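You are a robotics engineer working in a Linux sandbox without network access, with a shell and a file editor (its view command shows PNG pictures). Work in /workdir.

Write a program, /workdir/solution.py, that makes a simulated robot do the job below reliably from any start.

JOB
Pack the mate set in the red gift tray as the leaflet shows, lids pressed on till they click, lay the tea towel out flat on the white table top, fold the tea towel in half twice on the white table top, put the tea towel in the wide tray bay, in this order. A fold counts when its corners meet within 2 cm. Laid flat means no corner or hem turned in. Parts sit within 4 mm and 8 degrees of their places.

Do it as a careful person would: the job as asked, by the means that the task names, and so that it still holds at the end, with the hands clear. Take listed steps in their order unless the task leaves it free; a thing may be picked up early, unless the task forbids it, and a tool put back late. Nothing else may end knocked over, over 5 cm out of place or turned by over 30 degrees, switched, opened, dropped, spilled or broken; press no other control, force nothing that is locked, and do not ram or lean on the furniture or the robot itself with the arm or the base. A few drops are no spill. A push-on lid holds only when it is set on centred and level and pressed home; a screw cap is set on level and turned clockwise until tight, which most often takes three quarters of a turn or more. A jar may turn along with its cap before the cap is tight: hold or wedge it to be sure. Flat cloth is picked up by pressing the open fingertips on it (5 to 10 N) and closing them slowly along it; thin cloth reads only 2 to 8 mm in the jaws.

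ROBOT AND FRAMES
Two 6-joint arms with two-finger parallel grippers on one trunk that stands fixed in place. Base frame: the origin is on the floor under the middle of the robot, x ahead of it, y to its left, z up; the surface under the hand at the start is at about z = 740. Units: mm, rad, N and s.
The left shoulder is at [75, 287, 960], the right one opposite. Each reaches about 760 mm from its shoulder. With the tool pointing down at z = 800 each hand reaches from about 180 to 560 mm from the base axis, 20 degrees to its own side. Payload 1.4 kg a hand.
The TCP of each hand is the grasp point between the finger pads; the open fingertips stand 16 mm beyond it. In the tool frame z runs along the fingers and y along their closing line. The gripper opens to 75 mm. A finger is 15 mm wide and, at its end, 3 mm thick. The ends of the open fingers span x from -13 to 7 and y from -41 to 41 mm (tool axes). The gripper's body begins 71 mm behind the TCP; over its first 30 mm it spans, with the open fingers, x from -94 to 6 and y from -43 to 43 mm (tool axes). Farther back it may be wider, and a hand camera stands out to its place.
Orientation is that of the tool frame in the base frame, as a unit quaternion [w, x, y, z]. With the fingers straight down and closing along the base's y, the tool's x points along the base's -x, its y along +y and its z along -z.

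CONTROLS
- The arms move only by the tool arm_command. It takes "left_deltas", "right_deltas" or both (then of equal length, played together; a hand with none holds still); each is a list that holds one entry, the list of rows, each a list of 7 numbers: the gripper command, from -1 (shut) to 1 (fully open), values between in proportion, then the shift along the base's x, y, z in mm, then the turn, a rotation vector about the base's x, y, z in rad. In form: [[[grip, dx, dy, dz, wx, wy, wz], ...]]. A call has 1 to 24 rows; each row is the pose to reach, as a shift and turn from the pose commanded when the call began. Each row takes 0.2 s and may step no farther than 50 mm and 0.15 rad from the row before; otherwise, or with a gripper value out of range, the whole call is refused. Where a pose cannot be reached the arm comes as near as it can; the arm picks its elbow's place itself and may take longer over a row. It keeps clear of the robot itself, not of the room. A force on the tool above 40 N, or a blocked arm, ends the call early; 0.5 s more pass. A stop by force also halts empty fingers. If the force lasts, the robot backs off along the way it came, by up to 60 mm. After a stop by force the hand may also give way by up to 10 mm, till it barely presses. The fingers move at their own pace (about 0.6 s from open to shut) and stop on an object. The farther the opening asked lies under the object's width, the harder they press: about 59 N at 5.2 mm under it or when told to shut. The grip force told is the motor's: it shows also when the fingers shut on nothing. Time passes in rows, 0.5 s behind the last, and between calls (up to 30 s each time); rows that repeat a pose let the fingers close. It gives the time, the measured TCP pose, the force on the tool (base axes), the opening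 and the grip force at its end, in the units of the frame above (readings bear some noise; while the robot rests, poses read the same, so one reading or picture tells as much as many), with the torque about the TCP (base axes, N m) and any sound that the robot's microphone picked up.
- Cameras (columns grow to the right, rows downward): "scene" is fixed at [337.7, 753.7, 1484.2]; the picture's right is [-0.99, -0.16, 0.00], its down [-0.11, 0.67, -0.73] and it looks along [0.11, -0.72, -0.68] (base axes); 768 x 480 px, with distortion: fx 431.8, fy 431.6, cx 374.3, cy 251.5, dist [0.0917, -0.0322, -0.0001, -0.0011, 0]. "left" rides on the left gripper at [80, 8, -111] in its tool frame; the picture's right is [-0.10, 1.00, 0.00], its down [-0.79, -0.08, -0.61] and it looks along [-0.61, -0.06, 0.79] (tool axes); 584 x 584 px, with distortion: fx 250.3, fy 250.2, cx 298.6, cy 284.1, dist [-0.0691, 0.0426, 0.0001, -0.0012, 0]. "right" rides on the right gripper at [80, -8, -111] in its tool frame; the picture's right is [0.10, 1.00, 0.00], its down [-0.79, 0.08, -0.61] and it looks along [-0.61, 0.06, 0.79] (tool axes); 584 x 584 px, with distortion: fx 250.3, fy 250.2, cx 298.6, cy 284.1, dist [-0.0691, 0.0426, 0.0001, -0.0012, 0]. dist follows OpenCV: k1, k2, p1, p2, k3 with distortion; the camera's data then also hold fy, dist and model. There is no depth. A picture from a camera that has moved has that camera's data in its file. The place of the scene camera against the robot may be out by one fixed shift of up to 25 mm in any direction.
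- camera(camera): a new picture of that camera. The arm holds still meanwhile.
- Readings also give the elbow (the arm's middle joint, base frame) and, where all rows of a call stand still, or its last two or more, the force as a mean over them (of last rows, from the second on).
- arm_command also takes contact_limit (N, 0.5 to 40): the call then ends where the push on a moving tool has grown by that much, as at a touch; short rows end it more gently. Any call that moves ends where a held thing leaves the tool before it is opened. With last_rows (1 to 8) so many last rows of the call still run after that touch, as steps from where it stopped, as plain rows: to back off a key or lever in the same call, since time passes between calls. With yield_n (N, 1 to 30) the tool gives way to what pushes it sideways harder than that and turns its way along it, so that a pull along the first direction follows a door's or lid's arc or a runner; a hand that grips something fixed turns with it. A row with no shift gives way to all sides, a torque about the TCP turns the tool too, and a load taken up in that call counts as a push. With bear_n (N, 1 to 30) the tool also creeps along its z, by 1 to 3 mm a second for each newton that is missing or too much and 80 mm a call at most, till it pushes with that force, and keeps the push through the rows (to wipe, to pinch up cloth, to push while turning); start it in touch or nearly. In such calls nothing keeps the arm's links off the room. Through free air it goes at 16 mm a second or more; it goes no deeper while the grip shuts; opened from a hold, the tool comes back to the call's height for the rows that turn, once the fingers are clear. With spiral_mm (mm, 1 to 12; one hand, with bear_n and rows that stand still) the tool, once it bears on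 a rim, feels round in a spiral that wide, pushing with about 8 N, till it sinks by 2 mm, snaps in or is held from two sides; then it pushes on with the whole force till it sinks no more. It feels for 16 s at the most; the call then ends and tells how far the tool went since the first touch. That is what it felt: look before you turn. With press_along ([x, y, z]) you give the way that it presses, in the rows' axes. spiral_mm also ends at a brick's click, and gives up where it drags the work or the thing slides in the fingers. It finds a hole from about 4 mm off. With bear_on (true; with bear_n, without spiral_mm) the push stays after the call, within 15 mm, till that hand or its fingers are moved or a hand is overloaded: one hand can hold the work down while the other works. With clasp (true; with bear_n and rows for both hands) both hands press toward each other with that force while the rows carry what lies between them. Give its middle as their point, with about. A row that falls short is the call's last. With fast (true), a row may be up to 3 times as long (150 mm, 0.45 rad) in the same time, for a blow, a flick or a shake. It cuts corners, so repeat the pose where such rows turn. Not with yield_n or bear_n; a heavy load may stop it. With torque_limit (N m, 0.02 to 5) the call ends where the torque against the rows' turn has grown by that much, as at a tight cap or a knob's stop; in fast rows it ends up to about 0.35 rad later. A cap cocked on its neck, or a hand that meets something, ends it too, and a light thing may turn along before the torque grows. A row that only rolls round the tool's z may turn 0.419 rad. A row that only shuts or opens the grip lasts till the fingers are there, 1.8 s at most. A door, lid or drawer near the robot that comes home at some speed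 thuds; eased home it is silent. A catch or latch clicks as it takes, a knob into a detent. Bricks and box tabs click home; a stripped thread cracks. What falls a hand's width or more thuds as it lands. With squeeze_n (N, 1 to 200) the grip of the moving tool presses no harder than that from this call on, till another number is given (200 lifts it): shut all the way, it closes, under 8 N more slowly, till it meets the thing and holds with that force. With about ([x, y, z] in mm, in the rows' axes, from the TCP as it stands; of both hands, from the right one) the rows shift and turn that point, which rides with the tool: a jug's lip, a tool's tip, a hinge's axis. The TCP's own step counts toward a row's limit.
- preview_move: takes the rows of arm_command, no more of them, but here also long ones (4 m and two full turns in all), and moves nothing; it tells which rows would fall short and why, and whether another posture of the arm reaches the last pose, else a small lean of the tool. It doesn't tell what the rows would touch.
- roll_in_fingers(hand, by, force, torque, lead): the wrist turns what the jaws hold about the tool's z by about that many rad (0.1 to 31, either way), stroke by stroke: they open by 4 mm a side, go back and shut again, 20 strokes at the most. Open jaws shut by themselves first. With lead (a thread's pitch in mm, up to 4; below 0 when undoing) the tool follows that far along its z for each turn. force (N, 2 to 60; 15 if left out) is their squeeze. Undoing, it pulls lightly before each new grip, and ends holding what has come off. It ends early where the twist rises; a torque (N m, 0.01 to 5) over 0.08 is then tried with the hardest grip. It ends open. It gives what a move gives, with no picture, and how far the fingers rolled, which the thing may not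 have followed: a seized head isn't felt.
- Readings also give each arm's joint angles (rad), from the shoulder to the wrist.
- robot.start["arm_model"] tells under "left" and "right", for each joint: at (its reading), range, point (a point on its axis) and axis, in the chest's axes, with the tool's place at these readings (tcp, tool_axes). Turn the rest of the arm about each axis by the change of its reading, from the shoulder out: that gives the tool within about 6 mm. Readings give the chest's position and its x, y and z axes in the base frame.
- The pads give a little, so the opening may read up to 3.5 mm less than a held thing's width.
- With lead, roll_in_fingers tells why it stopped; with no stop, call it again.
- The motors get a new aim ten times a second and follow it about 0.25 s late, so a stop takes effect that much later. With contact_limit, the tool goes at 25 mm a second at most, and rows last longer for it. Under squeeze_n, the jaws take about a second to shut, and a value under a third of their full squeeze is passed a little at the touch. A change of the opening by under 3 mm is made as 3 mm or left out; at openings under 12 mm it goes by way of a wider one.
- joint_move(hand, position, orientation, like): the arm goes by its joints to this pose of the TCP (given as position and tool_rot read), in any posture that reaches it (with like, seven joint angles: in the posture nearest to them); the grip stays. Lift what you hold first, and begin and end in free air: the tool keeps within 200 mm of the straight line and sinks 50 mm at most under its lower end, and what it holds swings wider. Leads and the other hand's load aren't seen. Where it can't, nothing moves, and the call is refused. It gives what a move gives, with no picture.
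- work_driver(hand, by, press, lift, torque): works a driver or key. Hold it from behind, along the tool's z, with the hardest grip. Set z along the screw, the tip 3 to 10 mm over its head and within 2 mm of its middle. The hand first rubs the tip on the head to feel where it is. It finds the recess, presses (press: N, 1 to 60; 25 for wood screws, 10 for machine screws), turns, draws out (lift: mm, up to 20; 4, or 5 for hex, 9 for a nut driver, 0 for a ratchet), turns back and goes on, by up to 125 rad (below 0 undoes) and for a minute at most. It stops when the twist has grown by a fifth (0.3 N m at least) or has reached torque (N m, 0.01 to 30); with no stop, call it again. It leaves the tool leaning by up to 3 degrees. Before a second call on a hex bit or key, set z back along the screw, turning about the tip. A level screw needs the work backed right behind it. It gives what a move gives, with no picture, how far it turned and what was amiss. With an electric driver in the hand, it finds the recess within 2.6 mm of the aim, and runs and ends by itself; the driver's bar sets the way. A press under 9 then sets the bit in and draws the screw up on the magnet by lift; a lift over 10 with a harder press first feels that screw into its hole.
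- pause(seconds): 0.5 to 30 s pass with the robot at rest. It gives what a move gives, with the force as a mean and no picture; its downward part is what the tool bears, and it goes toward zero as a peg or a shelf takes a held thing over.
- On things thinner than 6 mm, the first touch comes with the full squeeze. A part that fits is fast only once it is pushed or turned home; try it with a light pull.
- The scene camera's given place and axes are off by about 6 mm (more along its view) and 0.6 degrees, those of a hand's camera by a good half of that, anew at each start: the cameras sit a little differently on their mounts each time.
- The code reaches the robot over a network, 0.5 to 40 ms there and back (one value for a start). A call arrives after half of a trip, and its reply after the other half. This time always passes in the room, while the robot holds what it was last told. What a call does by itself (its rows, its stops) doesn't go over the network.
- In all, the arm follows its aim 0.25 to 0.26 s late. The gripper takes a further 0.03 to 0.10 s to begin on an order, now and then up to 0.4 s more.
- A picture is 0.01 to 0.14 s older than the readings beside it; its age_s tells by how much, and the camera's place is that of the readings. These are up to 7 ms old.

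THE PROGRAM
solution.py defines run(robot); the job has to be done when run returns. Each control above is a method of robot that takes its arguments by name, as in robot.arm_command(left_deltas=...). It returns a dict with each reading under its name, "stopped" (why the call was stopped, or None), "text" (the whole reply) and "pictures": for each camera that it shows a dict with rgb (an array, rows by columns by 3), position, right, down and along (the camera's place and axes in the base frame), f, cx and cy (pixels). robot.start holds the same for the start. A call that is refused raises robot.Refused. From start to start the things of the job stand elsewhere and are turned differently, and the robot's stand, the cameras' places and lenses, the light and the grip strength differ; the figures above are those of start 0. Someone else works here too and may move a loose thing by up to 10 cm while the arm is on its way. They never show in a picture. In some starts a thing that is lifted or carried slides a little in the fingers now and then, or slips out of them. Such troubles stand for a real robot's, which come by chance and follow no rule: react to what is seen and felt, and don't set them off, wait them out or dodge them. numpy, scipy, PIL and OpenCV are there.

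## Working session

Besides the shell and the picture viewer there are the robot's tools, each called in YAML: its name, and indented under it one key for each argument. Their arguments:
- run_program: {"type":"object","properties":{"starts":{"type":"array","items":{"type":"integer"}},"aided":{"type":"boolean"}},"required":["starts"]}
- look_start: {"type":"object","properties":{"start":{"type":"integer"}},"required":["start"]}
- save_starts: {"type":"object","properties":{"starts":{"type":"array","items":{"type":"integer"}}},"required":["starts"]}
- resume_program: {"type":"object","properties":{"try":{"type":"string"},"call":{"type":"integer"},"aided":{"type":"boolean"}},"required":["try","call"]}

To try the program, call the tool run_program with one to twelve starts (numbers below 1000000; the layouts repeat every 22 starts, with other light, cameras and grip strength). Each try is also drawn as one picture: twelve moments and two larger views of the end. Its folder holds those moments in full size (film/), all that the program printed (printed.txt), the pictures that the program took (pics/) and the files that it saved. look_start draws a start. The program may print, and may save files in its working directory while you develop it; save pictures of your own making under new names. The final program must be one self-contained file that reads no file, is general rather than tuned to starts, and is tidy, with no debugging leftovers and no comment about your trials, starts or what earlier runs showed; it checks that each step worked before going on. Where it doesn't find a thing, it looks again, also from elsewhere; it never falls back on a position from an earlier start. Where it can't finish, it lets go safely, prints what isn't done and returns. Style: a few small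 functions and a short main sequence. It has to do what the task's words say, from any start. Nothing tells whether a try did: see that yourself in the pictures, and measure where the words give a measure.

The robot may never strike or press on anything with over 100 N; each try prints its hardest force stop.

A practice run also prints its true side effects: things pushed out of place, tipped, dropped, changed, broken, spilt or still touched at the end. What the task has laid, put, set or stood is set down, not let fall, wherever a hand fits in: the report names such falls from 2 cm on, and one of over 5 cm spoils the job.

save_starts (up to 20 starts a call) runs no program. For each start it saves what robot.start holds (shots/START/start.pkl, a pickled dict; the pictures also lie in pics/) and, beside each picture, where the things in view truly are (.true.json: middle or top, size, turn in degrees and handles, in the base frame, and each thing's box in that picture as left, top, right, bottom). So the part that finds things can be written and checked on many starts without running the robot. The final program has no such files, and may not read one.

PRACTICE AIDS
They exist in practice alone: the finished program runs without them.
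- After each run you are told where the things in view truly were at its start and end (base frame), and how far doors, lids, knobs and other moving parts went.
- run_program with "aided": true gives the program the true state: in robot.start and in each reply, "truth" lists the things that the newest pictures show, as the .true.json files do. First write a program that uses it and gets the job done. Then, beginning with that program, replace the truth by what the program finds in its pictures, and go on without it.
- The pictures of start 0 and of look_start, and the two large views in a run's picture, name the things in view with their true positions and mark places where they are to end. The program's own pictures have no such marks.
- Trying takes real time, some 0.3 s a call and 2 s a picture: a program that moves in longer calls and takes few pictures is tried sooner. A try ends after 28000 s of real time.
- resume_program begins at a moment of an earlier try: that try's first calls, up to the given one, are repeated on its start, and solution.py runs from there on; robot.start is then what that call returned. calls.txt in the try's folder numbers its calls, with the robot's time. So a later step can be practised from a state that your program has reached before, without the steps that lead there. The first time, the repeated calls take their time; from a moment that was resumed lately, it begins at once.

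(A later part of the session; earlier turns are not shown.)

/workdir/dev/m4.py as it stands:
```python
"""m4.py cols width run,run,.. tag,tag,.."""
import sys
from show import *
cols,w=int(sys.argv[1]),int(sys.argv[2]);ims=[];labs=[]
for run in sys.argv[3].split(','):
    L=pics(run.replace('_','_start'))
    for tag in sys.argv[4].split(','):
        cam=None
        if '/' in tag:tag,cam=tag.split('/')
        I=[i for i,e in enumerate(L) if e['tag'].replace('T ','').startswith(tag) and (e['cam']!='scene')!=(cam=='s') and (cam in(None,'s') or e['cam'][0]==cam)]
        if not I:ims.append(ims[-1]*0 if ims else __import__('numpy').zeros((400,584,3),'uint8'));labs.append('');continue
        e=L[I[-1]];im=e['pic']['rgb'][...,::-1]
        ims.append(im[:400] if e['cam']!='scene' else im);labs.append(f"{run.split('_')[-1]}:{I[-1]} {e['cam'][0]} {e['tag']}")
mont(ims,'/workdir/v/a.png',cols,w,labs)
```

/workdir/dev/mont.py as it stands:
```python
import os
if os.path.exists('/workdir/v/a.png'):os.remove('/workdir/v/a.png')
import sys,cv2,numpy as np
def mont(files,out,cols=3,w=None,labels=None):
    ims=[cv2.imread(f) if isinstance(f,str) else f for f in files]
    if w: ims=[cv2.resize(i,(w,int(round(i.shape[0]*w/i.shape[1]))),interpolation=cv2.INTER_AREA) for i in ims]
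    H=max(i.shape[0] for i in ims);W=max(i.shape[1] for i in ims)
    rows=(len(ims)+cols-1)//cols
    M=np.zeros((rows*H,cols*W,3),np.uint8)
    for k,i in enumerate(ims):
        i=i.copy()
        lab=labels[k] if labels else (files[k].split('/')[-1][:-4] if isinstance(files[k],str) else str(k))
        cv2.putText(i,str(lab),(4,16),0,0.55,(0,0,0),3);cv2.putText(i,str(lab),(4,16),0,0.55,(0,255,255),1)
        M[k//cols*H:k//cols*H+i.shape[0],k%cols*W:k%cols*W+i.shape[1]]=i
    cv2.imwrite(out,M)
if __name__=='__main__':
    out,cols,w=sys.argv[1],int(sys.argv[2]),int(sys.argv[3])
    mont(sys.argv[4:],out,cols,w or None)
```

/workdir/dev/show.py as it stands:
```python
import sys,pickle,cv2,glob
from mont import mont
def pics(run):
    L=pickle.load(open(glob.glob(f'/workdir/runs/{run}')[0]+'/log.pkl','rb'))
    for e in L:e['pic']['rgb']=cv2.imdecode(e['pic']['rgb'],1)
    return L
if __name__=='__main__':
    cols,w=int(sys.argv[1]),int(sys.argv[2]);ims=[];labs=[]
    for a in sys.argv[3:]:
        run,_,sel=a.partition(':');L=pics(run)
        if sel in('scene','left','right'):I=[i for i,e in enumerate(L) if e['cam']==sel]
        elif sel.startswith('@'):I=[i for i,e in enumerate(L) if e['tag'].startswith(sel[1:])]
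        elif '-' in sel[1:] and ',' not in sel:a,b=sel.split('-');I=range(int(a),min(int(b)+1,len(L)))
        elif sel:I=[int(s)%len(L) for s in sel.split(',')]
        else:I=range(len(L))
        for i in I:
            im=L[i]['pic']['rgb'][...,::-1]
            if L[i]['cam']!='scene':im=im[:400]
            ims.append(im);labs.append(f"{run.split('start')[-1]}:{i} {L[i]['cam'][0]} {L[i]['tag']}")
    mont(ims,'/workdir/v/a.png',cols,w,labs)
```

run_program:
  starts: [39,11,31,37,73,1,8,16,50,66,76,78]
  aided: true

```text
start 39: the program ran to its end; ended at 498 s after 294 calls; force stops 0; side effects: none; picture: runs/054_start39/film.png
truly, at the start (base frame, mm): green yerba tin middle [600.0, -295.0, 789.0], turned -90.0 degrees; pink sugar tin middle [600.0, -375.0, 789.0], turned -90.0 degrees; orange coffee tin middle [637.0, -181.0, 789.0], turned 86.0 degrees; wooden mate cup middle [632.0, -545.0, 785.0], turned 55.0 degrees; steel drinking straw middle [517.0, -509.0, 770.0], turned -90.0 degrees; green tin lid middle [518.0, -215.0, 754.0], turned -90.0 degrees; pink tin lid middle [518.0, -295.0, 754.0], turned -90.0 degrees; orange tin lid middle [518.0, -375.0, 754.0], turned -90.0 degrees; tea towel middle [343.0, 123.0, 765.0], its own corners [[323.0, 103.0, 741.0], [481.0, 156.0, 741.0], [406.0, 61.0, 746.0], [201.0, 79.0, 741.0]], 18% lying open; white table top top [520.0, -90.0, 740.0], turned -90.0 degrees; wide tray bay top [310.0, -301.0, 745.0], turned -90.0 degrees; red gift tray middle [310.0, -390.0, 757.0], turned -90.0 degrees; mate set board middle [560.0, -390.0, 758.0], turned -90.0 degrees
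truly, at the end (base frame, mm): green yerba tin middle [600.0, -295.0, 789.0], turned -90.0 degrees; pink sugar tin middle [600.0, -375.0, 789.0], turned -90.0 degrees; orange coffee tin middle [637.0, -181.0, 789.0], turned 86.0 degrees; wooden mate cup middle [632.0, -545.0, 785.0], turned 55.0 degrees; steel drinking straw middle [517.0, -510.0, 770.0], turned -90.0 degrees; green tin lid middle [518.0, -215.0, 754.0], turned -90.0 degrees; pink tin lid middle [518.0, -295.0, 754.0], turned -90.0 degrees; orange tin lid middle [518.0, -375.0, 754.0], turned -90.0 degrees; tea towel middle [329.0, -294.0, 758.0], its own corners [[277.0, -298.0, 746.0], [271.0, -255.0, 756.0], [423.0, -262.0, 746.0], [411.0, -264.0, 748.0]], 20% lying open; white table top top [520.0, -90.0, 740.0], turned -90.0 degrees; wide tray bay top [310.0, -301.0, 745.0], turned -90.0 degrees; red gift tray middle [310.0, -390.0, 757.0], turned -90.0 degrees; mate set board middle [560.0, -390.0, 758.0], turned -90.0 degrees

start 11: the program ran to its end; ended at 533 s after 297 calls; force stops 0; side effects: mate towel is still touched; picture: runs/054_start11/film.png
truly, at the start (base frame, mm): green yerba tin middle [595.0, -453.0, 789.0], turned -136.0 degrees; pink sugar tin middle [600.0, -275.0, 789.0], turned -90.0 degrees; orange coffee tin middle [618.0, -90.0, 789.0], turned 9.0 degrees; wooden mate cup middle [600.0, -365.0, 785.0], turned -90.0 degrees; steel drinking straw middle [517.0, -409.0, 770.0], turned -90.0 degrees; green tin lid middle [518.0, -115.0, 754.0], turned -90.0 degrees; pink tin lid middle [548.0, -199.0, 754.0], turned 1.0 degrees; orange tin lid middle [637.0, -188.0, 754.0], turned 23.0 degrees; tea towel middle [351.0, 199.0,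 766.0], its own corners [[323.0, 185.0, 741.0], [486.0, 197.0, 741.0], [399.0, 121.0, 755.0], [180.0, 215.0, 741.0]], 19% lying open; white table top top [520.0, 10.0, 740.0], turned -90.0 degrees; wide tray bay top [310.0, -201.0, 745.0], turned -90.0 degrees; red gift tray middle [310.0, -290.0, 757.0], turned -90.0 degrees; mate set board middle [560.0, -290.0, 758.0], turned -90.0 degrees
truly, at the end (base frame, mm): green yerba tin middle [595.0, -453.0, 789.0], turned -136.0 degrees; pink sugar tin middle [600.0, -275.0, 789.0], turned -90.0 degrees; orange coffee tin middle [618.0, -90.0, 789.0], turned 9.0 degrees; wooden mate cup middle [600.0, -365.0, 785.0], turned -90.0 degrees; steel drinking straw middle [517.0, -409.0, 770.0], turned -90.0 degrees; green tin lid middle [518.0, -115.0, 754.0], turned -90.0 degrees; pink tin lid middle [548.0, -199.0, 754.0], turned 1.0 degrees; tea towel middle [386.0, 194.0, 742.0], its own corners [[557.0, 438.0, 741.0], [558.0, -18.0, 746.0], [219.0, -50.0, 741.0], [206.0, 420.0, 741.0]], 98% lying open; white table top top [520.0, 10.0, 740.0], turned -90.0 degrees; wide tray bay top [310.0, -201.0, 745.0], turned -90.0 degrees; red gift tray middle [310.0, -290.0, 757.0], turned -90.0 degrees; mate set board middle [560.0, -290.0, 758.0], turned -90.0 degrees
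^^^^
  File "solution.py", line 2038, in note
    if reply['time_s'] > STOP: raise Stop()
                               ^^^^^^^^^^^^
<run_path>.Stop

start 31: the program ran to its end; ended at 534 s after 312 calls; force stops 0; side effects: mate towel is still touched; picture: runs/054_start31/film.png
truly, at the start (base frame, mm): green yerba tin middle [596.0, -503.0, 789.0], turned -16.0 degrees; pink sugar tin middle [600.0, -325.0, 789.0], turned -90.0 degrees; orange coffee tin middle [607.0, -113.0, 787.0], turned -124.0 degrees; wooden mate cup middle [627.0, -405.0, 785.0], turned -103.0 degrees; steel drinking straw middle [517.0, -460.0, 770.0], turned -90.0 degrees; green tin lid middle [518.0, -165.0, 754.0], turned -90.0 degrees; pink tin lid middle [613.0, -246.0, 754.0], turned 74.0 degrees; orange tin lid middle [518.0, -325.0, 754.0], turned -90.0 degrees; tea towel middle [350.0, 132.0, 766.0], its own corners [[326.0, 122.0, 741.0], [482.0, 113.0, 741.0], [385.0, 41.0, 741.0], [212.0, 101.0, 741.0]], 19% lying open; white table top top [520.0, -40.0, 740.0], turned -90.0 degrees; wide tray bay top [310.0, -251.0, 745.0], turned -90.0 degrees; red gift tray middle [310.0, -340.0, 757.0], turned -90.0 degrees; mate set board middle [560.0, -340.0, 758.0], turned -90.0 degrees
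truly, at the end (base frame, mm): green yerba tin middle [596.0, -503.0, 789.0], turned -16.0 degrees; pink sugar tin middle [600.0, -325.0, 789.0], turned -90.0 degrees; orange coffee tin middle [607.0, -113.0, 787.0], turned -124.0 degrees; wooden mate cup middle [627.0, -405.0, 785.0], turned -103.0 degrees; steel drinking straw middle [517.0, -460.0, 770.0], turned -90.0 degrees; green tin lid middle [518.0, -165.0, 754.0], turned -90.0 degrees; pink tin lid middle [613.0, -246.0, 754.0], turned 74.0 degrees; orange tin lid middle [518.0, -325.0, 754.0], turned -90.0 degrees; tea towel middle [307.0, 165.0, 920.0], its own corners [[259.0, 119.0, 776.0], [280.0, 175.0, 1185.0], [235.0, 159.0, 857.0], [412.0, 211.0, 751.0]], 13% lying open; white table top top [520.0, -40.0, 740.0], turned -90.0 degrees; wide tray bay top [310.0, -251.0, 745.0], turned -90.0 degrees; red gift tray middle [310.0, -340.0, 757.0], turned -90.0 degrees; mate set board middle [560.0, -340.0, 758.0], turned -90.0 degrees
^^^^
  File "solution.py", line 2038, in note
    if reply['time_s'] > STOP: raise Stop()
                               ^^^^^^^^^^^^
<run_path>.Stop

start 37: the program ran to its end; ended at 532 s after 301 calls; force stops 0; side effects: mate towel is still touched; picture: runs/054_start37/film.png
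truly, at the start (base frame, mm): green yerba tin middle [600.0, -295.0, 789.0], turned -90.0 degrees; pink sugar tin middle [600.0, -375.0, 789.0], turned -90.0 degrees; orange coffee tin middle [600.0, -215.0, 789.0], turned -90.0 degrees; wooden mate cup middle [582.0, -500.0, 785.0], turned -41.0 degrees; steel drinking straw middle [518.0, -509.0, 770.0], turned -90.0 degrees; green tin lid middle [518.0, -215.0, 754.0], turned -90.0 degrees; pink tin lid middle [518.0, -295.0, 754.0], turned -90.0 degrees; orange tin lid middle [518.0, -375.0, 754.0], turned -90.0 degrees; tea towel middle [364.0, 148.0, 765.0], its own corners [[352.0, 121.0, 741.0], [492.0, 196.0, 741.0], [435.0, 105.0, 748.0], [263.0, 59.0, 741.0]], 17% lying open; white table top top [520.0, -90.0, 740.0], turned -90.0 degrees; wide tray bay top [310.0, -301.0, 745.0], turned -90.0 degrees; red gift tray middle [310.0, -390.0, 757.0], turned -90.0 degrees; mate set board middle [560.0, -390.0, 758.0], turned -90.0 degrees
truly, at the end (base frame, mm): green yerba tin middle [600.0, -295.0, 789.0], turned -90.0 degrees; orange coffee tin middle [600.0, -215.0, 789.0], turned -90.0 degrees; green tin lid middle [518.0, -215.0, 754.0], turned -90.0 degrees; pink tin lid middle [518.0, -295.0, 754.0], turned -90.0 degrees; tea towel middle [535.0, 229.0, 1022.0], its own corners [[568.0, 359.0, 1104.0], [567.0, -29.0, 1077.0], [563.0, 288.0, 968.0], [535.0, 382.0, 822.0]], 15% lying open; white table top top [520.0, -90.0, 740.0], turned -90.0 degrees; mate set leaflet middle [746.0, 81.0, 873.0], turned -90.0 degrees; yellow t-shirt middle [783.0, 380.0, 772.0], its own corners (two of the hem, then the upper outer ends) [[704.0, 375.0, 741.0], [776.0, 383.0, 741.0], [833.0, 282.0, 747.0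], [728.0, 457.0, 741.0]], the middle of its top edge [867.0, 357.0, 745.0], 21% lying open
^^^^
  File "solution.py", line 2038, in note
    if reply['time_s'] > STOP: raise Stop()
                               ^^^^^^^^^^^^
<run_path>.Stop

start 73: the program ran to its end; ended at 533 s after 289 calls; force stops 0; side effects: mate towel is still touched; picture: runs/054_start73/film.png
truly, at the start (base frame, mm): green yerba tin middle [653.0, -193.0, 787.0], turned 25.0 degrees; pink sugar tin middle [600.0, -275.0, 789.0], turned -90.0 degrees; orange coffee tin middle [618.0, -63.0, 787.0], turned 147.0 degrees; wooden mate cup middle [575.0, -405.0, 785.0], turned 17.0 degrees; steel drinking straw middle [517.0, -410.0, 770.0], turned -90.0 degrees; green tin lid middle [518.0, -115.0, 754.0], turned -90.0 degrees; pink tin lid middle [518.0, -195.0, 754.0], turned -90.0 degrees; orange tin lid middle [518.0, -275.0, 754.0], turned -90.0 degrees; tea towel middle [388.0, 191.0, 763.0], its own corners [[368.0, 174.0, 741.0], [525.0, 175.0, 741.0], [434.0, 114.0, 749.0], [222.0, 211.0, 742.0]], 19% lying open; white table top top [520.0, 10.0, 740.0], turned -90.0 degrees; wide tray bay top [310.0, -201.0, 745.0], turned -90.0 degrees; red gift tray middle [310.0, -290.0, 757.0], turned -90.0 degrees; mate set board middle [560.0, -290.0, 758.0], turned -90.0 degrees
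truly, at the end (base frame, mm): green yerba tin middle [653.0, -193.0, 787.0], turned 25.0 degrees; pink sugar tin middle [600.0, -275.0, 789.0], turned -90.0 degrees; orange coffee tin middle [618.0, -63.0, 787.0], turned 147.0 degrees; wooden mate cup middle [575.0, -405.0, 785.0], turned 17.0 degrees; steel drinking straw middle [517.0, -410.0, 770.0], turned -90.0 degrees; green tin lid middle [518.0, -115.0, 754.0], turned -90.0 degrees; pink tin lid middle [518.0, -195.0, 754.0], turned -90.0 degrees; orange tin lid middle [518.0, -275.0, 754.0], turned -90.0 degrees; tea towel middle [380.0, 209.0, 741.0], its own corners [[208.0, 450.0, 741.0], [218.0, -2.0, 741.0], [554.0, -34.0, 741.0], [560.0, 441.0, 743.0]], 99% lying open; white table top top [520.0, 10.0, 740.0], turned -90.0 degrees; wide tray bay top [310.0, -201.0, 745.0], turned -90.0 degrees; red gift tray middle [310.0, -290.0, 757.0], turned -90.0 degrees
^^^^
  File "solution.py", line 2038, in note
    if reply['time_s'] > STOP: raise Stop()
                               ^^^^^^^^^^^^
<run_path>.Stop

start 1: the program ran to its end; ended at 531 s after 315 calls; force stops 0; side effects: none; picture: runs/054_start1/film.png
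truly, at the start (base frame, mm): green yerba tin middle [655.0, -244.0, 787.0], turned -5.0 degrees; pink sugar tin middle [600.0, -325.0, 789.0], turned -90.0 degrees; orange coffee tin middle [634.0, -424.0, 789.0], turned -105.0 degrees; wooden mate cup middle [594.0, -520.0, 785.0], turned 111.0 degrees; steel drinking straw middle [517.0, -459.0, 770.0], turned -90.0 degrees; green tin lid middle [518.0, -165.0, 754.0], turned -90.0 degrees; pink tin lid middle [518.0, -245.0, 754.0], turned -90.0 degrees; orange tin lid middle [518.0, -325.0, 754.0], turned -90.0 degrees; tea towel middle [335.0, 210.0, 766.0], its own corners [[324.0, 186.0, 741.0], [463.0, 234.0, 741.0], [404.0, 150.0, 759.0], [213.0, 160.0, 741.0]], 16% lying open; white table top top [520.0, -40.0, 740.0], turned -90.0 degrees; wide tray bay top [310.0, -251.0, 745.0], turned -90.0 degrees; red gift tray middle [310.0, -340.0, 757.0], turned -90.0 degrees; mate set board middle [560.0, -340.0, 758.0], turned -90.0 degrees
truly, at the end (base frame, mm): green yerba tin middle [655.0, -244.0, 787.0], turned -5.0 degrees; pink sugar tin middle [600.0, -325.0, 789.0], turned -90.0 degrees; orange coffee tin middle [634.0, -424.0, 789.0], turned -105.0 degrees; wooden mate cup middle [594.0, -520.0, 785.0], turned 111.0 degrees; steel drinking straw middle [517.0, -459.0, 770.0], turned -90.0 degrees; green tin lid middle [518.0, -165.0, 754.0], turned -90.0 degrees; pink tin lid middle [518.0, -245.0, 754.0], turned -90.0 degrees; orange tin lid middle [518.0, -325.0, 754.0], turned -90.0 degrees; tea towel middle [467.0, 128.0, 747.0], its own corners [[253.0, 247.0, 743.0], [564.0, -57.0, 743.0], [593.0, -59.0, 741.0], [565.0, 380.0, 741.0]], 56% lying open; white table top top [520.0,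 -40.0, 740.0], turned -90.0 degrees; wide tray bay top [310.0, -251.0, 745.0], turned -90.0 degrees; red gift tray middle [310.0, -340.0, 757.0], turned -90.0 degrees; mate set board middle [560.0, -340.0, 758.0], turned -90.0 degrees; mate set leaflet middle [710.0, 152.0, 873.0], turned -106.0 degrees
^^^^
  File "solution.py", line 2038, in note
    if reply['time_s'] > STOP: raise Stop()
                               ^^^^^^^^^^^^
<run_path>.Stop

start 8: the program ran to its end; ended at 435 s after 258 calls; force stops 0; side effects: none; picture: runs/054_start8/film.png
truly, at the start (base frame, mm): green yerba tin middle [600.0, -295.0, 789.0], turned -90.0 degrees; pink sugar tin middle [652.0, -375.0, 787.0], turned 88.0 degrees; orange coffee tin middle [633.0, -177.0, 789.0], turned 21.0 degrees; wooden mate cup middle [585.0, -514.0, 785.0], turned 179.0 degrees; steel drinking straw middle [517.0, -509.0, 770.0], turned -90.0 degrees; green tin lid middle [511.0, -178.0, 754.0], turned 0.0 degrees; pink tin lid middle [518.0, -295.0, 754.0], turned -90.0 degrees; orange tin lid middle [518.0, -375.0, 754.0], turned -90.0 degrees; tea towel middle [377.0, 111.0, 766.0], its own corners [[368.0, 85.0, 741.0], [513.0, 118.0, 741.0], [435.0, 43.0, 762.0], [239.0, 62.0, 741.0]], 17% lying open; white table top top [520.0, -90.0, 740.0], turned -90.0 degrees; wide tray bay top [310.0, -301.0, 745.0], turned -90.0 degrees; red gift tray middle [310.0, -390.0, 757.0], turned -90.0 degrees; mate set board middle [560.0, -390.0, 758.0], turned -90.0 degrees
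truly, at the end (base frame, mm): green yerba tin middle [600.0, -295.0, 789.0], turned -90.0 degrees; pink sugar tin middle [652.0, -375.0, 787.0], turned 88.0 degrees; orange coffee tin middle [633.0, -177.0, 789.0], turned 21.0 degrees; wooden mate cup middle [585.0, -514.0, 785.0], turned 179.0 degrees; steel drinking straw middle [517.0, -510.0, 770.0], turned -90.0 degrees; green tin lid middle [509.0, -180.0, 754.0], turned 0.0 degrees; pink tin lid middle [518.0, -295.0, 754.0], turned -90.0 degrees; orange tin lid middle [518.0, -375.0, 754.0], turned -90.0 degrees; tea towel middle [325.0, -309.0, 756.0], its own corners [[387.0, -419.0, 762.0], [385.0, -419.0, 758.0], [351.0, -414.0, 746.0], [391.0, -408.0, 748.0]], 22% lying open; white table top top [520.0, -90.0, 740.0], turned -90.0 degrees; wide tray bay top [310.0, -301.0, 745.0], turned -90.0 degrees; red gift tray middle [310.0, -390.0, 757.0], turned -90.0 degrees; mate set board middle [560.0, -390.0, 758.0], turned -90.0 degrees

start 16: the program ran to its end; ended at 532 s after 323 calls; force stops 0; side effects: none; picture: runs/054_start16/film.png
truly, at the start (base frame, mm): green yerba tin middle [609.0, -250.0, 789.0], turned -163.0 degrees; pink sugar tin middle [600.0, -375.0, 789.0], turned -90.0 degrees; orange coffee tin middle [621.0, -161.0, 787.0], turned -3.0 degrees; wooden mate cup middle [583.0, -549.0, 785.0], turned 60.0 degrees; steel drinking straw middle [517.0, -510.0, 770.0], turned -90.0 degrees; green tin lid middle [541.0, -169.0, 753.0], turned -95.0 degrees; pink tin lid middle [518.0, -295.0, 754.0], turned -90.0 degrees; orange tin lid middle [594.0, -463.0, 754.0], turned -94.0 degrees; tea towel middle [387.0, 150.0, 763.0], its own corners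 [[362.0, 140.0, 741.0], [528.0, 122.0, 741.0], [423.0, 69.0, 741.0], [240.0, 147.0, 741.0]], 18% lying open; white table top top [520.0, -90.0, 740.0], turned -90.0 degrees; wide tray bay top [310.0, -301.0, 745.0], turned -90.0 degrees; red gift tray middle [310.0, -390.0, 757.0], turned -90.0 degrees; mate set board middle [560.0, -390.0, 758.0], turned -90.0 degrees
truly, at the end (base frame, mm): green yerba tin middle [609.0, -250.0, 789.0], turned -163.0 degrees; pink sugar tin middle [600.0, -375.0, 789.0], turned -90.0 degrees; orange coffee tin middle [624.0, -160.0, 787.0], turned 2.0 degrees; wooden mate cup middle [583.0, -549.0, 785.0], turned 60.0 degrees; steel drinking straw middle [517.0, -509.0, 770.0], turned -90.0 degrees; green tin lid middle [542.0, -164.0, 752.0], turned -95.0 degrees; pink tin lid middle [518.0, -295.0, 754.0], turned -90.0 degrees; orange tin lid middle [594.0, -463.0, 754.0], turned -94.0 degrees; tea towel middle [362.0, 151.0, 742.0], its own corners [[548.0, 377.0, 741.0], [514.0, -95.0, 743.0], [193.0, -78.0, 741.0], [216.0, 367.0, 741.0]], 94% lying open; white table top top [520.0, -90.0, 740.0], turned -90.0 degrees; wide tray bay top [310.0, -301.0, 745.0], turned -90.0 degrees; red gift tray middle [310.0, -390.0, 757.0], turned -90.0 degrees
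^^^^
  File "solution.py", line 2038, in note
    if reply['time_s'] > STOP: raise Stop()
                               ^^^^^^^^^^^^
<run_path>.Stop

start 50: the program ran to its end; ended at 531 s after 284 calls; force stops 0; side effects: mate towel is still touched; picture: runs/054_start50/film.png
truly, at the start (base frame, mm): green yerba tin middle [600.0, -245.0, 789.0], turned -90.0 degrees; pink sugar tin middle [632.0, -364.0, 789.0], turned 147.0 degrees; orange coffee tin middle [600.0, -165.0, 789.0], turned -90.0 degrees; wooden mate cup middle [637.0, -480.0, 785.0], turned -118.0 degrees; steel drinking straw middle [518.0, -459.0, 770.0], turned -90.0 degrees; green tin lid middle [518.0, -165.0, 754.0], turned -90.0 degrees; pink tin lid middle [518.0, -245.0, 754.0], turned -90.0 degrees; orange tin lid middle [518.0, -325.0, 754.0], turned -90.0 degrees; tea towel middle [408.0, 182.0, 765.0], its own corners [[392.0, 166.0, 741.0], [545.0, 198.0, 741.0], [468.0, 118.0, 756.0], [273.0, 133.0, 741.0]], 18% lying open; white table top top [520.0, -40.0, 740.0], turned -90.0 degrees; wide tray bay top [310.0, -251.0, 745.0], turned -90.0 degrees; red gift tray middle [310.0, -340.0, 757.0], turned -90.0 degrees; mate set board middle [560.0, -340.0, 758.0], turned -90.0 degrees; mate set leaflet middle [736.0, 158.0, 873.0], turned -106.0 degrees
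truly, at the end (base frame, mm): green yerba tin middle [600.0, -245.0, 789.0], turned -90.0 degrees; pink sugar tin middle [632.0, -364.0, 789.0], turned 147.0 degrees; orange coffee tin middle [600.0, -165.0, 789.0], turned -90.0 degrees; wooden mate cup middle [637.0, -480.0, 785.0], turned -118.0 degrees; steel drinking straw middle [518.0, -459.0, 770.0], turned -90.0 degrees; green tin lid middle [518.0, -165.0, 754.0], turned -90.0 degrees; pink tin lid middle [518.0, -245.0, 754.0], turned -90.0 degrees; orange tin lid middle [518.0, -325.0, 754.0], turned -90.0 degrees; tea towel middle [344.0, 219.0, 743.0], its own corners [[412.0, 425.0, 741.0], [442.0, -15.0, 745.0], [436.0, -8.0, 741.0], [400.0, 460.0, 754.0]], 49% lying open; white table top top [520.0, -40.0, 740.0], turned -90.0 degrees; wide tray bay top [310.0, -251.0, 745.0], turned -90.0 degrees; red gift tray middle [310.0, -340.0, 757.0], turned -90.0 degrees
^^^^
  File "solution.py", line 2038, in note
    if reply['time_s'] > STOP: raise Stop()
                               ^^^^^^^^^^^^
<run_path>.Stop

start 66: the program ran to its end; ended at 533 s after 286 calls; force stops 0; side effects: mate towel is still touched; picture: runs/054_start66/film.png
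truly, at the start (base frame, mm): green yerba tin middle [650.0, -295.0, 789.0], turned -90.0 degrees; pink sugar tin middle [650.0, -375.0, 789.0], turned -90.0 degrees; orange coffee tin middle [650.0, -215.0, 789.0], turned -90.0 degrees; wooden mate cup middle [675.0, -500.0, 785.0], turned 43.0 degrees; steel drinking straw middle [568.0, -509.0, 770.0], turned -90.0 degrees; green tin lid middle [568.0, -215.0, 754.0], turned -90.0 degrees; pink tin lid middle [568.0, -295.0, 754.0], turned -90.0 degrees; orange tin lid middle [568.0, -375.0, 754.0], turned -90.0 degrees; tea towel middle [382.0, 142.0, 766.0], its own corners [[357.0, 121.0, 741.0], [512.0, 184.0, 741.0], [450.0, 94.0, 749.0], [258.0, 61.0, 741.0]], 17% lying open; white table top top [570.0, -90.0, 740.0], turned -90.0 degrees; wide tray bay top [360.0, -301.0, 745.0], turned -90.0 degrees; red gift tray middle [360.0, -390.0, 757.0], turned -90.0 degrees; mate set board middle [610.0, -390.0, 758.0], turned -90.0 degrees
truly, at the end (base frame, mm): green yerba tin middle [650.0, -295.0, 789.0], turned -90.0 degrees; pink sugar tin middle [650.0, -375.0, 789.0], turned -90.0 degrees; orange coffee tin middle [650.0, -215.0, 789.0], turned -90.0 degrees; steel drinking straw middle [568.0, -509.0, 770.0], turned -90.0 degrees; green tin lid middle [568.0, -215.0, 754.0], turned -90.0 degrees; pink tin lid middle [568.0, -295.0, 754.0], turned -90.0 degrees; orange tin lid middle [568.0, -375.0, 754.0], turned -90.0 degrees; tea towel middle [560.0, 161.0, 1039.0], its own corners [[592.0, 397.0, 1030.0], [555.0, -58.0, 980.0], [547.0, -88.0, 973.0], [568.0, 373.0, 914.0]], 14% lying open; white table top top [570.0, -90.0, 740.0], turned -90.0 degrees; wide tray bay top [360.0, -301.0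, 745.0], turned -90.0 degrees; mate set leaflet middle [830.0, 24.0, 873.0], turned -96.0 degrees
^^^^
  File "solution.py", line 2038, in note
    if reply['time_s'] > STOP: raise Stop()
                               ^^^^^^^^^^^^
<run_path>.Stop

start 76: the program ran to its end; ended at 531 s after 291 calls; force stops 0; side effects: none; picture: runs/054_start76/film.png
truly, at the start (base frame, mm): green yerba tin middle [600.0, -295.0, 789.0], turned -90.0 degrees; pink sugar tin middle [632.0, -442.0, 789.0], turned 76.0 degrees; orange coffee tin middle [624.0, -193.0, 789.0], turned 11.0 degrees; wooden mate cup middle [653.0, -540.0, 783.0], turned -80.0 degrees; steel drinking straw middle [517.0, -509.0, 770.0], turned -90.0 degrees; green tin lid middle [518.0, -215.0, 754.0], turned -90.0 degrees; pink tin lid middle [518.0, -295.0, 754.0], turned -90.0 degrees; orange tin lid middle [518.0, -375.0, 754.0], turned -90.0 degrees; tea towel middle [400.0, 82.0, 764.0], its own corners [[393.0, 62.0, 741.0], [519.0, 151.0, 741.0], [489.0, 43.0, 741.0], [286.0, 1.0, 741.0]], 18% lying open; white table top top [520.0, -90.0, 740.0], turned -90.0 degrees; wide tray bay top [310.0, -301.0, 745.0], turned -90.0 degrees; red gift tray middle [310.0, -390.0, 757.0], turned -90.0 degrees; mate set leaflet middle [693.0, 92.0, 873.0], turned -104.0 degrees
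truly, at the end (base frame, mm): green yerba tin middle [600.0, -295.0, 789.0], turned -90.0 degrees; pink sugar tin middle [632.0, -442.0, 789.0], turned 76.0 degrees; orange coffee tin middle [624.0, -193.0, 789.0], turned 11.0 degrees; wooden mate cup middle [653.0, -540.0, 783.0], turned -80.0 degrees; steel drinking straw middle [517.0, -510.0, 770.0], turned -90.0 degrees; green tin lid middle [518.0, -215.0, 754.0], turned -90.0 degrees; pink tin lid middle [518.0, -295.0, 754.0], turned -90.0 degrees; orange tin lid middle [518.0, -375.0, 754.0], turned -90.0 degrees; tea towel middle [347.0, 180.0, 744.0], its own corners [[424.0, 84.0, 744.0], [438.0, 72.0, 745.0], [436.0, 73.0, 741.0], [436.0, 81.0, 768.0]], 26% lying open; white table top top [520.0, -90.0, 740.0], turned -90.0 degrees; red gift tray middle [310.0, -390.0, 757.0], turned -90.0 degrees; mate set leaflet middle [694.0, 91.0, 873.0], turned -104.0 degrees; mate set board middle [560.0, -390.0, 758.0], turned -90.0 degrees
^^^^
  File "solution.py", line 2038, in note
    if reply['time_s'] > STOP: raise Stop()
                               ^^^^^^^^^^^^
<run_path>.Stop

start 78: the program ran to its end; ended at 409 s after 240 calls; force stops 0; side effects: none; picture: runs/054_start78/film.png
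truly, at the start (base frame, mm): green yerba tin middle [600.0, -295.0, 789.0], turned -90.0 degrees; pink sugar tin middle [600.0, -375.0, 789.0], turned -90.0 degrees; orange coffee tin middle [600.0, -215.0, 789.0], turned -90.0 degrees; wooden mate cup middle [656.0, -499.0, 783.0], turned -96.0 degrees; steel drinking straw middle [517.0, -509.0, 770.0], turned -90.0 degrees; green tin lid middle [516.0, -169.0, 753.0], turned 18.0 degrees; pink tin lid middle [518.0, -295.0, 754.0], turned -90.0 degrees; orange tin lid middle [518.0, -375.0, 754.0], turned -90.0 degrees; tea towel middle [409.0, 132.0, 764.0], its own corners [[399.0, 112.0, 741.0], [532.0, 190.0, 741.0], [489.0, 76.0, 741.0], [299.0, 53.0, 741.0]], 18% lying open; white table top top [520.0, -90.0, 740.0], turned -90.0 degrees; wide tray bay top [310.0, -301.0, 745.0], turned -90.0 degrees; red gift tray middle [310.0, -390.0, 757.0], turned -90.0 degrees; mate set board middle [560.0, -390.0, 758.0], turned -90.0 degrees
truly, at the end (base frame, mm): green yerba tin middle [600.0, -295.0, 789.0], turned -90.0 degrees; pink sugar tin middle [600.0, -375.0, 789.0], turned -90.0 degrees; orange coffee tin middle [600.0, -215.0, 789.0], turned -90.0 degrees; wooden mate cup middle [656.0, -499.0, 783.0], turned -96.0 degrees; steel drinking straw middle [517.0, -509.0, 770.0], turned -90.0 degrees; green tin lid middle [516.0, -169.0, 753.0], turned 18.0 degrees; pink tin lid middle [518.0, -295.0, 754.0], turned -90.0 degrees; orange tin lid middle [518.0, -375.0, 754.0], turned -90.0 degrees; tea towel middle [325.0, -297.0, 755.0], its own corners [[401.0, -404.0, 746.0], [399.0, -402.0, 746.0], [365.0, -376.0, 746.0], [400.0, -405.0, 748.0]], 23% lying open; white table top top [520.0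, -90.0, 740.0], turned -90.0 degrees; wide tray bay top [310.0, -301.0, 745.0], turned -90.0 degrees; red gift tray middle [310.0, -390.0, 757.0], turned -90.0 degrees; mate set board middle [560.0, -390.0, 758.0], turned -90.0 degrees
```

```bash
cd /workdir; cat > dev/sm.sh <<'E'
for f in /workdir/runs/$1_start*/log.txt; do echo "== $(echo $f | sed 's/.*start//; s/.log.txt//')"; awk '/^  t[0-9]/{t=$1; sub(/\..*/,"",t)} /^corners/{c=$0; gsub(/[^TEO]/,"",c)} /^STATE/{print t,$0,c} /^RESULT/{print t,$0}' $f | sed 's/np.float64//g; s/RESULT //; s/, /,/g; s/[()'"'"']//g' | grep -v -E " (end|plan|tray|laid2|edge) $2" | cut -c1-125; done
E
bash dev/sm.sh 054 | grep -v " lay "
```

```text
== 1
t42 STATE 0 [-318,-494,-235,-246,-321,-274],[0,0,18,0],0.16,825.0 [] 
t167 STATE 1 [6,4,-25,3,-9,4],[0,0,0,11],0.96,755.0 [near] OOO
t261 STATE 2 [8,5,4,4,9,4],[1,0,0,0],0.99,747.0 [near,far] OOOO
t317 hems 440 398 [[414,427],[407,21],[450,-2],[407,466]]
t345 fold1 [[0.0],[100.0]] 03:[4,-17,4] 12:[-2,-13,1] 32:[-39,473,0] max 487
t345 trouble the corners of the first fold do not meet
t353 STATE 0 [5,-124,-332,-336,-94,10],[4,1,0,0],0.48,765.0 [] OOO
t426 STATE 1 [1,-98,-299,-331,-126,7],[1,3,0,0],0.5,770.0 [near] OO
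t493 STATE 2 [-30,-124,-10,-320,-144,-25],[2,2,0,0],0.56,778.0 [near,far] OO
t513 STATE 3 [-30,-124,-10,-320,-144,-25],[2,2,0,0],0.56,778.0 [near,far,near] OO
== 11
t42 STATE 0 [-302,-482,-203,-233,-275,-227],[0,0,14,0],0.19,820.0 [] 
t155 STATE 1 [-153,-191,5,-228,-100,-1],[0,0,0,0],0.54,778.0 [near] O
t231 STATE 2 [-137,-194,-11,-244,-99,-3],[0,0,0,0],0.52,778.0 [near,near] OO
t305 STATE 3 [-22,-12,-23,-76,-61,6],[0,16,2,2],0.89,765.0 [near,near,near] OO
t380 STATE 4 [-32,1,3,-31,-46,0],[0,19,0,2],0.98,760.0 [near,near,near,far] OOOO
t448 STATE 5 [-5,-5,6,-39,-13,8],[0,0,0,0],0.94,761.0 [near,near,near,far,near] OOE
t521 STATE 6 [-9,11,2,-10,-19,4],[0,5,2,0],0.98,756.0 [near,near,near,far,near,far] OOOT
== 16
t41 STATE 0 [-298,-488,-227,-231,-292,-266],[0,0,0,0],0.18,815.0 [] 
t145 STATE 1 [5,9,-28,5,-40,-24],[0,1,0,0],0.97,753.0 [near] OOO
t230 STATE 2 [6,11,-13,7,-23,-15],[0,2,0,0],0.99,753.0 [near,far] EOOO
t299 STATE 3 [4,7,-21,-4,-28,-11],[0,2,0,0],0.96,755.0 [near,far,near] OOO
t376 STATE 4 [4,7,-21,-4,-28,-11],[0,2,0,0],0.96,755.0 [near,far,near,far] OOO
t445 STATE 5 [8,-4,-17,-28,-32,-19],[0,2,0,0],0.94,764.0 [near,far,near,far,near] OO
t523 STATE 6 [8,-4,-17,-28,-32,-19],[0,2,0,0],0.94,764.0 [near,far,near,far,near,far] OO
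== 31
t41 STATE 0 [-309,-481,-233,-228,-311,-282],[0,0,0,0],0.19,821.0 [] 
t223 STATE 1 [-78,-194,-194,-236,-150,-76],[0,0,2,0],0.49,791.0 [near] O
t374 STATE 2 [-198,-192,-283,-197,-254,-24],[0,0,0,0],0.33,795.0 [near,near] O
t501 STATE 3 [-40,-80,-17,-103,-404,-290],[17,2,0,10],0.39,765.0 [near,near,near] E
== 37
t41 STATE 0 [-306,-497,-241,-242,-315,-287],[0,0,7,0],0.17,820.0 [] 
t163 STATE 1 [9,-36,-11,-11,-10,-49],[0,0,0,0],0.95,761.0 [near] EOO
t251 STATE 2 [6,7,2,-3,3,7],[5,1,0,0],1.0,750.0 [near,far] OOOO
t302 hems 444 403 [[405,356],[406,-28],[453,-61],[411,407]]
t330 fold1 [[0.0],[100.0]] 03:[6,-14,8] 12:[-3,-6,7] 32:[-57,459,1] max 468
t330 trouble the corners of the first fold do not meet
t338 STATE 0 [-11,-133,-334,-342,-113,-2],[9,7,0,1],0.49,762.0 [] OOO
t431 STATE 1 [-8,-106,-307,-330,-128,7],[1,4,5,0],0.45,778.0 [near] EEO
== 39
t41 STATE 0 [-298,-488,-225,-228,-291,-259],[0,0,5,0],0.18,823.0 [] 
t148 STATE 1 [7,5,-4,3,3,3],[0,0,0,1],0.99,749.0 [near] OOO
t219 STATE 2 [-5,3,-3,-8,-11,3],[0,0,0,0],0.99,750.0 [near,far] OOOE
t290 STATE 3 [-12,7,-3,-14,-25,2],[0,0,1,0],0.98,753.0 [near,far,near] OOOE
t344 hems 439 437 [[406,371],[399,-19],[437,-78],[462,372]]
t372 fold1 [[5.0],[0.0]] 03:[-9,-6,-21] 12:[-8,46,1] 32:[26,443,23] max 444
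t398 held 2.5 35 4 depth 20 yaw 2
t415 fold2 [11.0,21.0,25.0] 03:[-14,15,-1] 12:[-9,45,1] 32:[17,22,34] max 50 776.0
t419 crease way 246 100 03:[-14,15,-1] 12:[-9,45,1] 32:[17,22,34] max 50
t432 crease way -1 90 03:[-11,16,-2] 12:[-1,46,1] 32:[20,20,35] max 50
t439 held 9.3 35 7 depth 20 yaw 0
t451 carried 03:[-91,153,-34] 12:[-30,171,7] 32:[25,-1,30] max 182
t458 on rim 03:[-66,129,-2] 12:[-38,145,11] 32:[-9,-4,2] max 152
t468 bay [-14.8  60. ] 72 [100.] 03:[-65,129,-1] 12:[-39,146,11] 32:[-10,-3,1] max 152 804.0
t482 bay [17.9  7.8] 5 [100.] 03:[-144,-15,-1] 12:[-154,18,8] 32:[-4,-10,1] max 155 790.0
t494 bay [6.7 7.7] 1 [100.] 03:[-134,-34,-2] 12:[-152,7,10] 32:[-12,-2,2] max 152 787.0
t494 place [[-33,2,1],[-39,45,11],[112,38,1],[100,36,3]]
== 50
t42 STATE 0 [-309,-492,-226,-238,-302,-269],[0,0,15,0],0.18,819.0 [] T
t165 STATE 1 [6,-11,-14,-7,-14,-21],[0,2,0,0],0.95,761.0 [near] OO
t252 STATE 2 [-5,-6,-6,5,4,3],[2,2,5,3],0.99,757.0 [near,far] OOEO
t323 STATE 3 [-3,-2,-32,0,-42,-26],[0,2,3,0],0.93,759.0 [near,far,near] EOO
t412 STATE 4 [9,4,3,6,7,-1],[0,2,3,4],1.0,752.0 [near,far,near,far] OOOO
t473 hems 444 396 [[415,421],[408,26],[444,-2],[413,457]]
t501 fold1 [[4.0],[100.0]] 03:[8,-33,-11] 12:[12,-5,4] 32:[-27,470,12] max 477
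t501 trouble the corners of the first fold do not meet
t510 STATE 0 [-22,-144,-315,-336,-105,6],[1,4,0,12],0.5,760.0 [] OOOT
== 66
t42 STATE 0 [-298,-485,-233,-240,-299,-270],[0,0,8,0],0.17,822.0 [] 
t184 STATE 1 [3,7,-16,3,-41,-34],[0,0,0,10],0.96,756.0 [near] OOO
t258 STATE 2 [6,10,-16,7,-20,-11],[0,0,0,0],0.98,754.0 [near,far] OEOO
t327 STATE 3 [-1,5,-31,-5,-57,-33],[0,0,0,0],0.94,762.0 [near,far,near] OOO
t391 STATE 4 [8,10,-11,5,-16,-10],[0,0,1,0],0.99,750.0 [near,far,near,far] OEOO
t445 hems 437 411 [[420,381],[408,-23],[440,-63],[419,402]]
t472 fold1 [[0.0],[100.0]] 03:[3,-5,-2] 12:[7,2,2] 32:[-17,467,12] max 467
t472 trouble the corners of the first fold do not meet
t480 STATE 0 [-5,-119,-343,-342,-116,2],[10,2,0,12],0.49,759.0 [] OOO
== 73
t42 STATE 0 [-308,-492,-198,-239,-276,-232],[0,0,8,1],0.19,820.0 [] 
t144 STATE 1 [-238,-319,-291,-299,-307,-160],[0,0,0,40],0.33,781.0 [near] TT
t228 STATE 2 [-11,8,-26,-13,-38,2],[0,0,0,0],0.96,763.0 [near,far] OO
t303 STATE 3 [-8,9,-6,-37,-43,-1],[0,0,0,0],0.96,758.0 [near,far,near] OEOO
t376 STATE 4 [-15,16,3,-11,-27,9],[0,0,0,1],0.99,749.0 [near,far,near,far] EOO
t446 STATE 5 [-9,7,-27,-23,-41,5],[0,0,0,2],0.95,765.0 [near,far,near,far,near] EOO
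t520 STATE 6 [-13,14,3,-11,-22,10],[0,0,0,2],0.99,748.0 [near,far,near,far,near,far] EOO
== 76
t41 STATE 0 [-311,-484,-226,-237,-304,-258],[0,0,0,0],0.18,818.0 [] 
t177 STATE 1 [8,-25,-85,1,-61,-46],[0,2,0,0],0.9,772.0 [near] OO
t250 STATE 2 [3,2,-26,0,-16,-1],[0,0,0,7],0.97,755.0 [near,far] OEEO
t318 STATE 3 [-5,6,-28,-6,-26,7],[1,1,1,5],0.94,760.0 [near,far,near] OOO
t391 STATE 4 [6,6,1,2,5,6],[2,1,1,6],0.99,749.0 [near,far,near,far] OOOO
t446 hems 449 412 [[412,384],[406,-27],[452,-59],[422,410]]
t475 fold1 [[0.0],[2.0]] 03:[3,-9,3] 12:[1,-2,4] 32:[-37,471,0] max 475
t509 held 2.3 35 4 depth 17 yaw 1
t525 fold2 [0.0,25.0,21.0] 03:[-12,3,-24] 12:[2,-1,4] 32:[0,8,27] max 28 768.0
t529 crease way 253 96 03:[-12,3,-24] 12:[2,-1,4] 32:[0,8,27] max 28
== 78
t41 STATE 0 [-311,-484,-233,-227,-311,-274],[0,0,0,0],0.18,817.0 [] 
t156 STATE 1 [8,4,-13,-3,-8,-2],[0,0,5,1],0.97,755.0 [near] OOOO
t220 STATE 2 [8,9,5,2,2,0],[0,0,2,0],0.98,748.0 [near,far] OOOO
t272 hems 449 424 [[406,389],[406,-17],[450,-58],[435,408]]
t300 fold1 [[0.0],[11.0]] 03:[1,-7,4] 12:[0,-1,3] 32:[-15,460,0] max 461
t324 held 2.3 35 4 depth 13 yaw 0
t340 fold2 [0.0,0.0,6.0] 03:[6,4,-1] 12:[2,0,2] 32:[2,-4,5] max 9 767.0
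t344 crease way 258 91 03:[6,4,-1] 12:[2,0,2] 32:[2,-4,5] max 9
t358 crease way 4 89 03:[6,5,-1] 12:[2,-1,2] 32:[2,-4,5] max 9
t366 held 6.0 35 4 depth 19 yaw -1
t378 carried 03:[1,10,-10] 12:[10,-16,-1] 32:[12,-31,12] max 35
t385 on rim 03:[1,0,-2] 12:[38,-21,0] 32:[40,-22,3] max 47
t395 bay [20.7 50.3] -1 [100.] 03:[1,0,-2] 12:[38,-21,0] 32:[40,-22,3] max 47 798.0
t406 bay [4.6 3.9] -1 [10.] 03:[1,1,-2] 12:[34,-26,0] 32:[35,-29,2] max 46 789.0
t406 place [[85,-101,1],[83,-99,1],[49,-73,1],[84,-102,3]]
== 8
t41 STATE 0 [-316,-502,-218,-241,-302,-268],[0,0,21,0],0.17,824.0 [] 
t165 STATE 1 [-2,-25,-67,3,-33,-20],[4,2,1,2],0.91,771.0 [near] OO
t240 STATE 2 [7,6,-5,3,-5,-5],[0,3,3,1],1.0,756.0 [near,far] OOOO
t288 hems 447 443 [[406,370],[406,-21],[449,-78],[461,385]]
t314 fold1 [[14.0],[8.0]] 03:[-14,7,1] 12:[6,12,2] 32:[16,462,4] max 469
t352 held 2.6 35 4 depth 20 yaw 6
t368 fold2 [15.0,23.0,23.0] 03:[0,-12,11] 12:[7,13,3] 32:[7,19,5] max 21 770.0
t372 crease way 240 99 03:[0,-12,11] 12:[7,13,3] 32:[7,19,5] max 21
t385 crease way 1 90 03:[-2,-12,12] 12:[9,12,3] 32:[11,18,5] max 22
t393 held 3.5 35 7 depth 20 yaw 0
t405 carried 03:[11,-1,-18] 12:[5,-26,15] 32:[7,-31,44] max 54
t412 on rim 03:[-11,-19,8] 12:[39,-13,3] 32:[52,7,0] max 52
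t421 bay [34.7 71.7] 2 [0.] 03:[-11,-20,8] 12:[39,-13,3] 32:[52,8,0] max 53 792.0
t432 bay [4.7 4.6] 0 [8.] 03:[-4,-11,14] 12:[34,-5,12] 32:[40,6,2] max 40 782.0
t432 place [[73,-116,17],[71,-116,13],[37,-111,1],[77,-105,3]]
```

```bash
cd /workdir/dev; python3 m4.py 5 380 054_78,054_8,054_39 "T held,carried/s,rim/s,T bay look,place/s"
```

```text
(no output)
```

View /workdir/v/a.png

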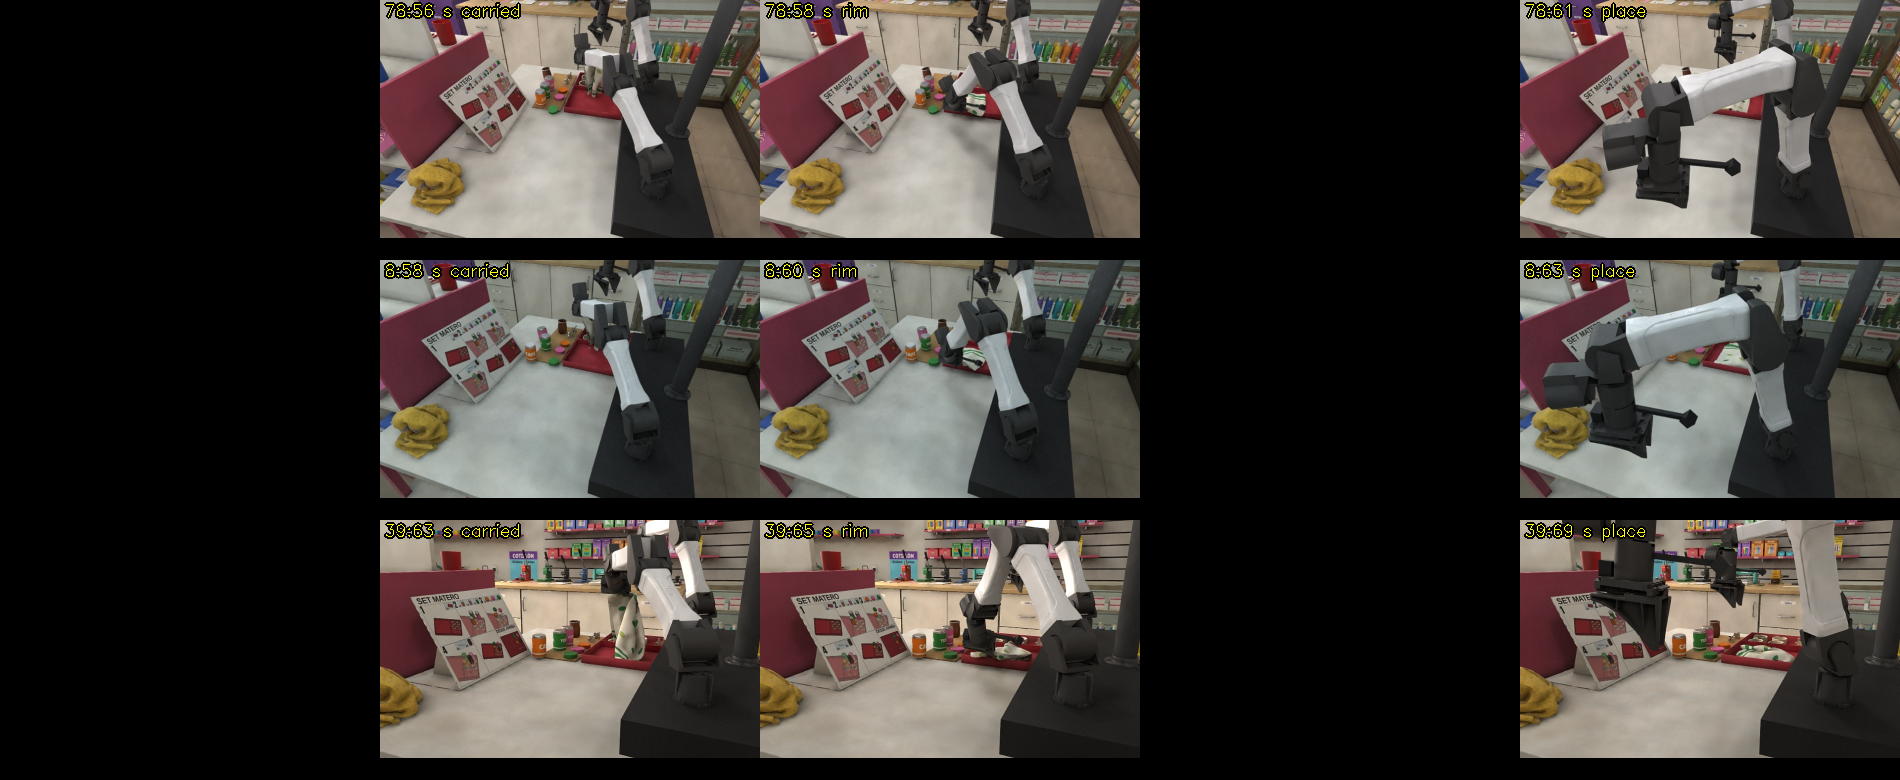

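```bash
cd /workdir/dev; cat m4.py; grep -h "^PIC" ../runs/054_start78/log.txt | tail -14 | cut -c1-150; python3 show.py 5 380 054_start78:52,54,55,57,59 054_start78:60 054_start8:56,57,59,61
```

```text
"""m4.py cols width run,run,.. tag,tag,.."""
import sys
from show import *
cols,w=int(sys.argv[1]),int(sys.argv[2]);ims=[];labs=[]
for run in sys.argv[3].split(','):
    L=pics(run.replace('_','_start'))
    for tag in sys.argv[4].split(','):
        cam=None
        if '/' in tag:tag,cam=tag.split('/')
        I=[i for i,e in enumerate(L) if e['tag'].replace('T ','').startswith(tag) and (e['cam']!='scene')!=(cam=='s') and (cam in(None,'s') or e['cam'][0]==cam)]
        if not I:ims.append(ims[-1]*0 if ims else __import__('numpy').zeros((400,584,3),'uint8'));labs.append('');continue
        e=L[I[-1]];im=e['pic']['rgb'][...,::-1]
        ims.append(im[:400] if e['cam']!='scene' else im);labs.append(f"{run.split('_')[-1]}:{I[-1]} {e['cam'][0]} {e['tag']}")
mont(ims,'/workdir/v/a.png',cols,w,labs)
PIC 48 left T arc low [[423, 91, 783], [425, 68, 744], [425, 69, 741], [418, 91, 790]] 0.26 814.0
PIC 49 left T arc laid [[431, 68, 757], [425, 68, 745], [425, 69, 741], [424, 65, 763]] 0.25 776.0
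PIC 50 left T fold2 done [[433, 69, 745], [427, 69, 743], [425, 69, 741], [427, 65, 746]] 0.26 767.0
PIC 51 right T fold2 done [[433, 69, 745], [427, 69, 743], [425, 69, 741], [427, 65, 746]] 0.26 767.0
PIC 52 left T turned [[432, 323, 745], [426, 321, 743], [424, 322, 741], [426, 318, 746]] 0.25 767.0
PIC 53 left T under [[432, 323, 745], [426, 321, 743], [424, 322, 741], [426, 318, 746]] 0.25 767.0
PIC 54 left T held [[431, 322, 745], [426, 321, 743], [424, 322, 741], [426, 319, 746]] 0.25 780.0
PIC 55 left T carried [[375, -364, 769], [371, -359, 766], [365, -343, 767], [373, -374, 779]] 0.07 990.0
PIC 56 scene carried [[371, -361, 769], [368, -356, 766], [358, -340, 767], [370, -371, 779]] 0.07 990.0
PIC 57 left T on rim [[417, -359, 747], [414, -358, 746], [376, -337, 746], [416, -359, 749]] 0.22 812.0
PIC 58 scene rim [[417, -359, 747], [414, -358, 746], [376, -337, 746], [416, -359, 749]] 0.22 812.0
PIC 59 right T bay look [[417, -359, 747], [414, -358, 746], [376, -337, 746], [416, -359, 749]] 0.23 798.0
PIC 60 right T bay look [[401, -404, 746], [399, -402, 746], [365, -376, 746], [400, -405, 748]] 0.23 789.0
PIC 61 scene place [[401, -404, 746], [399, -402, 746], [365, -376, 746], [400, -405, 748]] 0.23 789.0
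```

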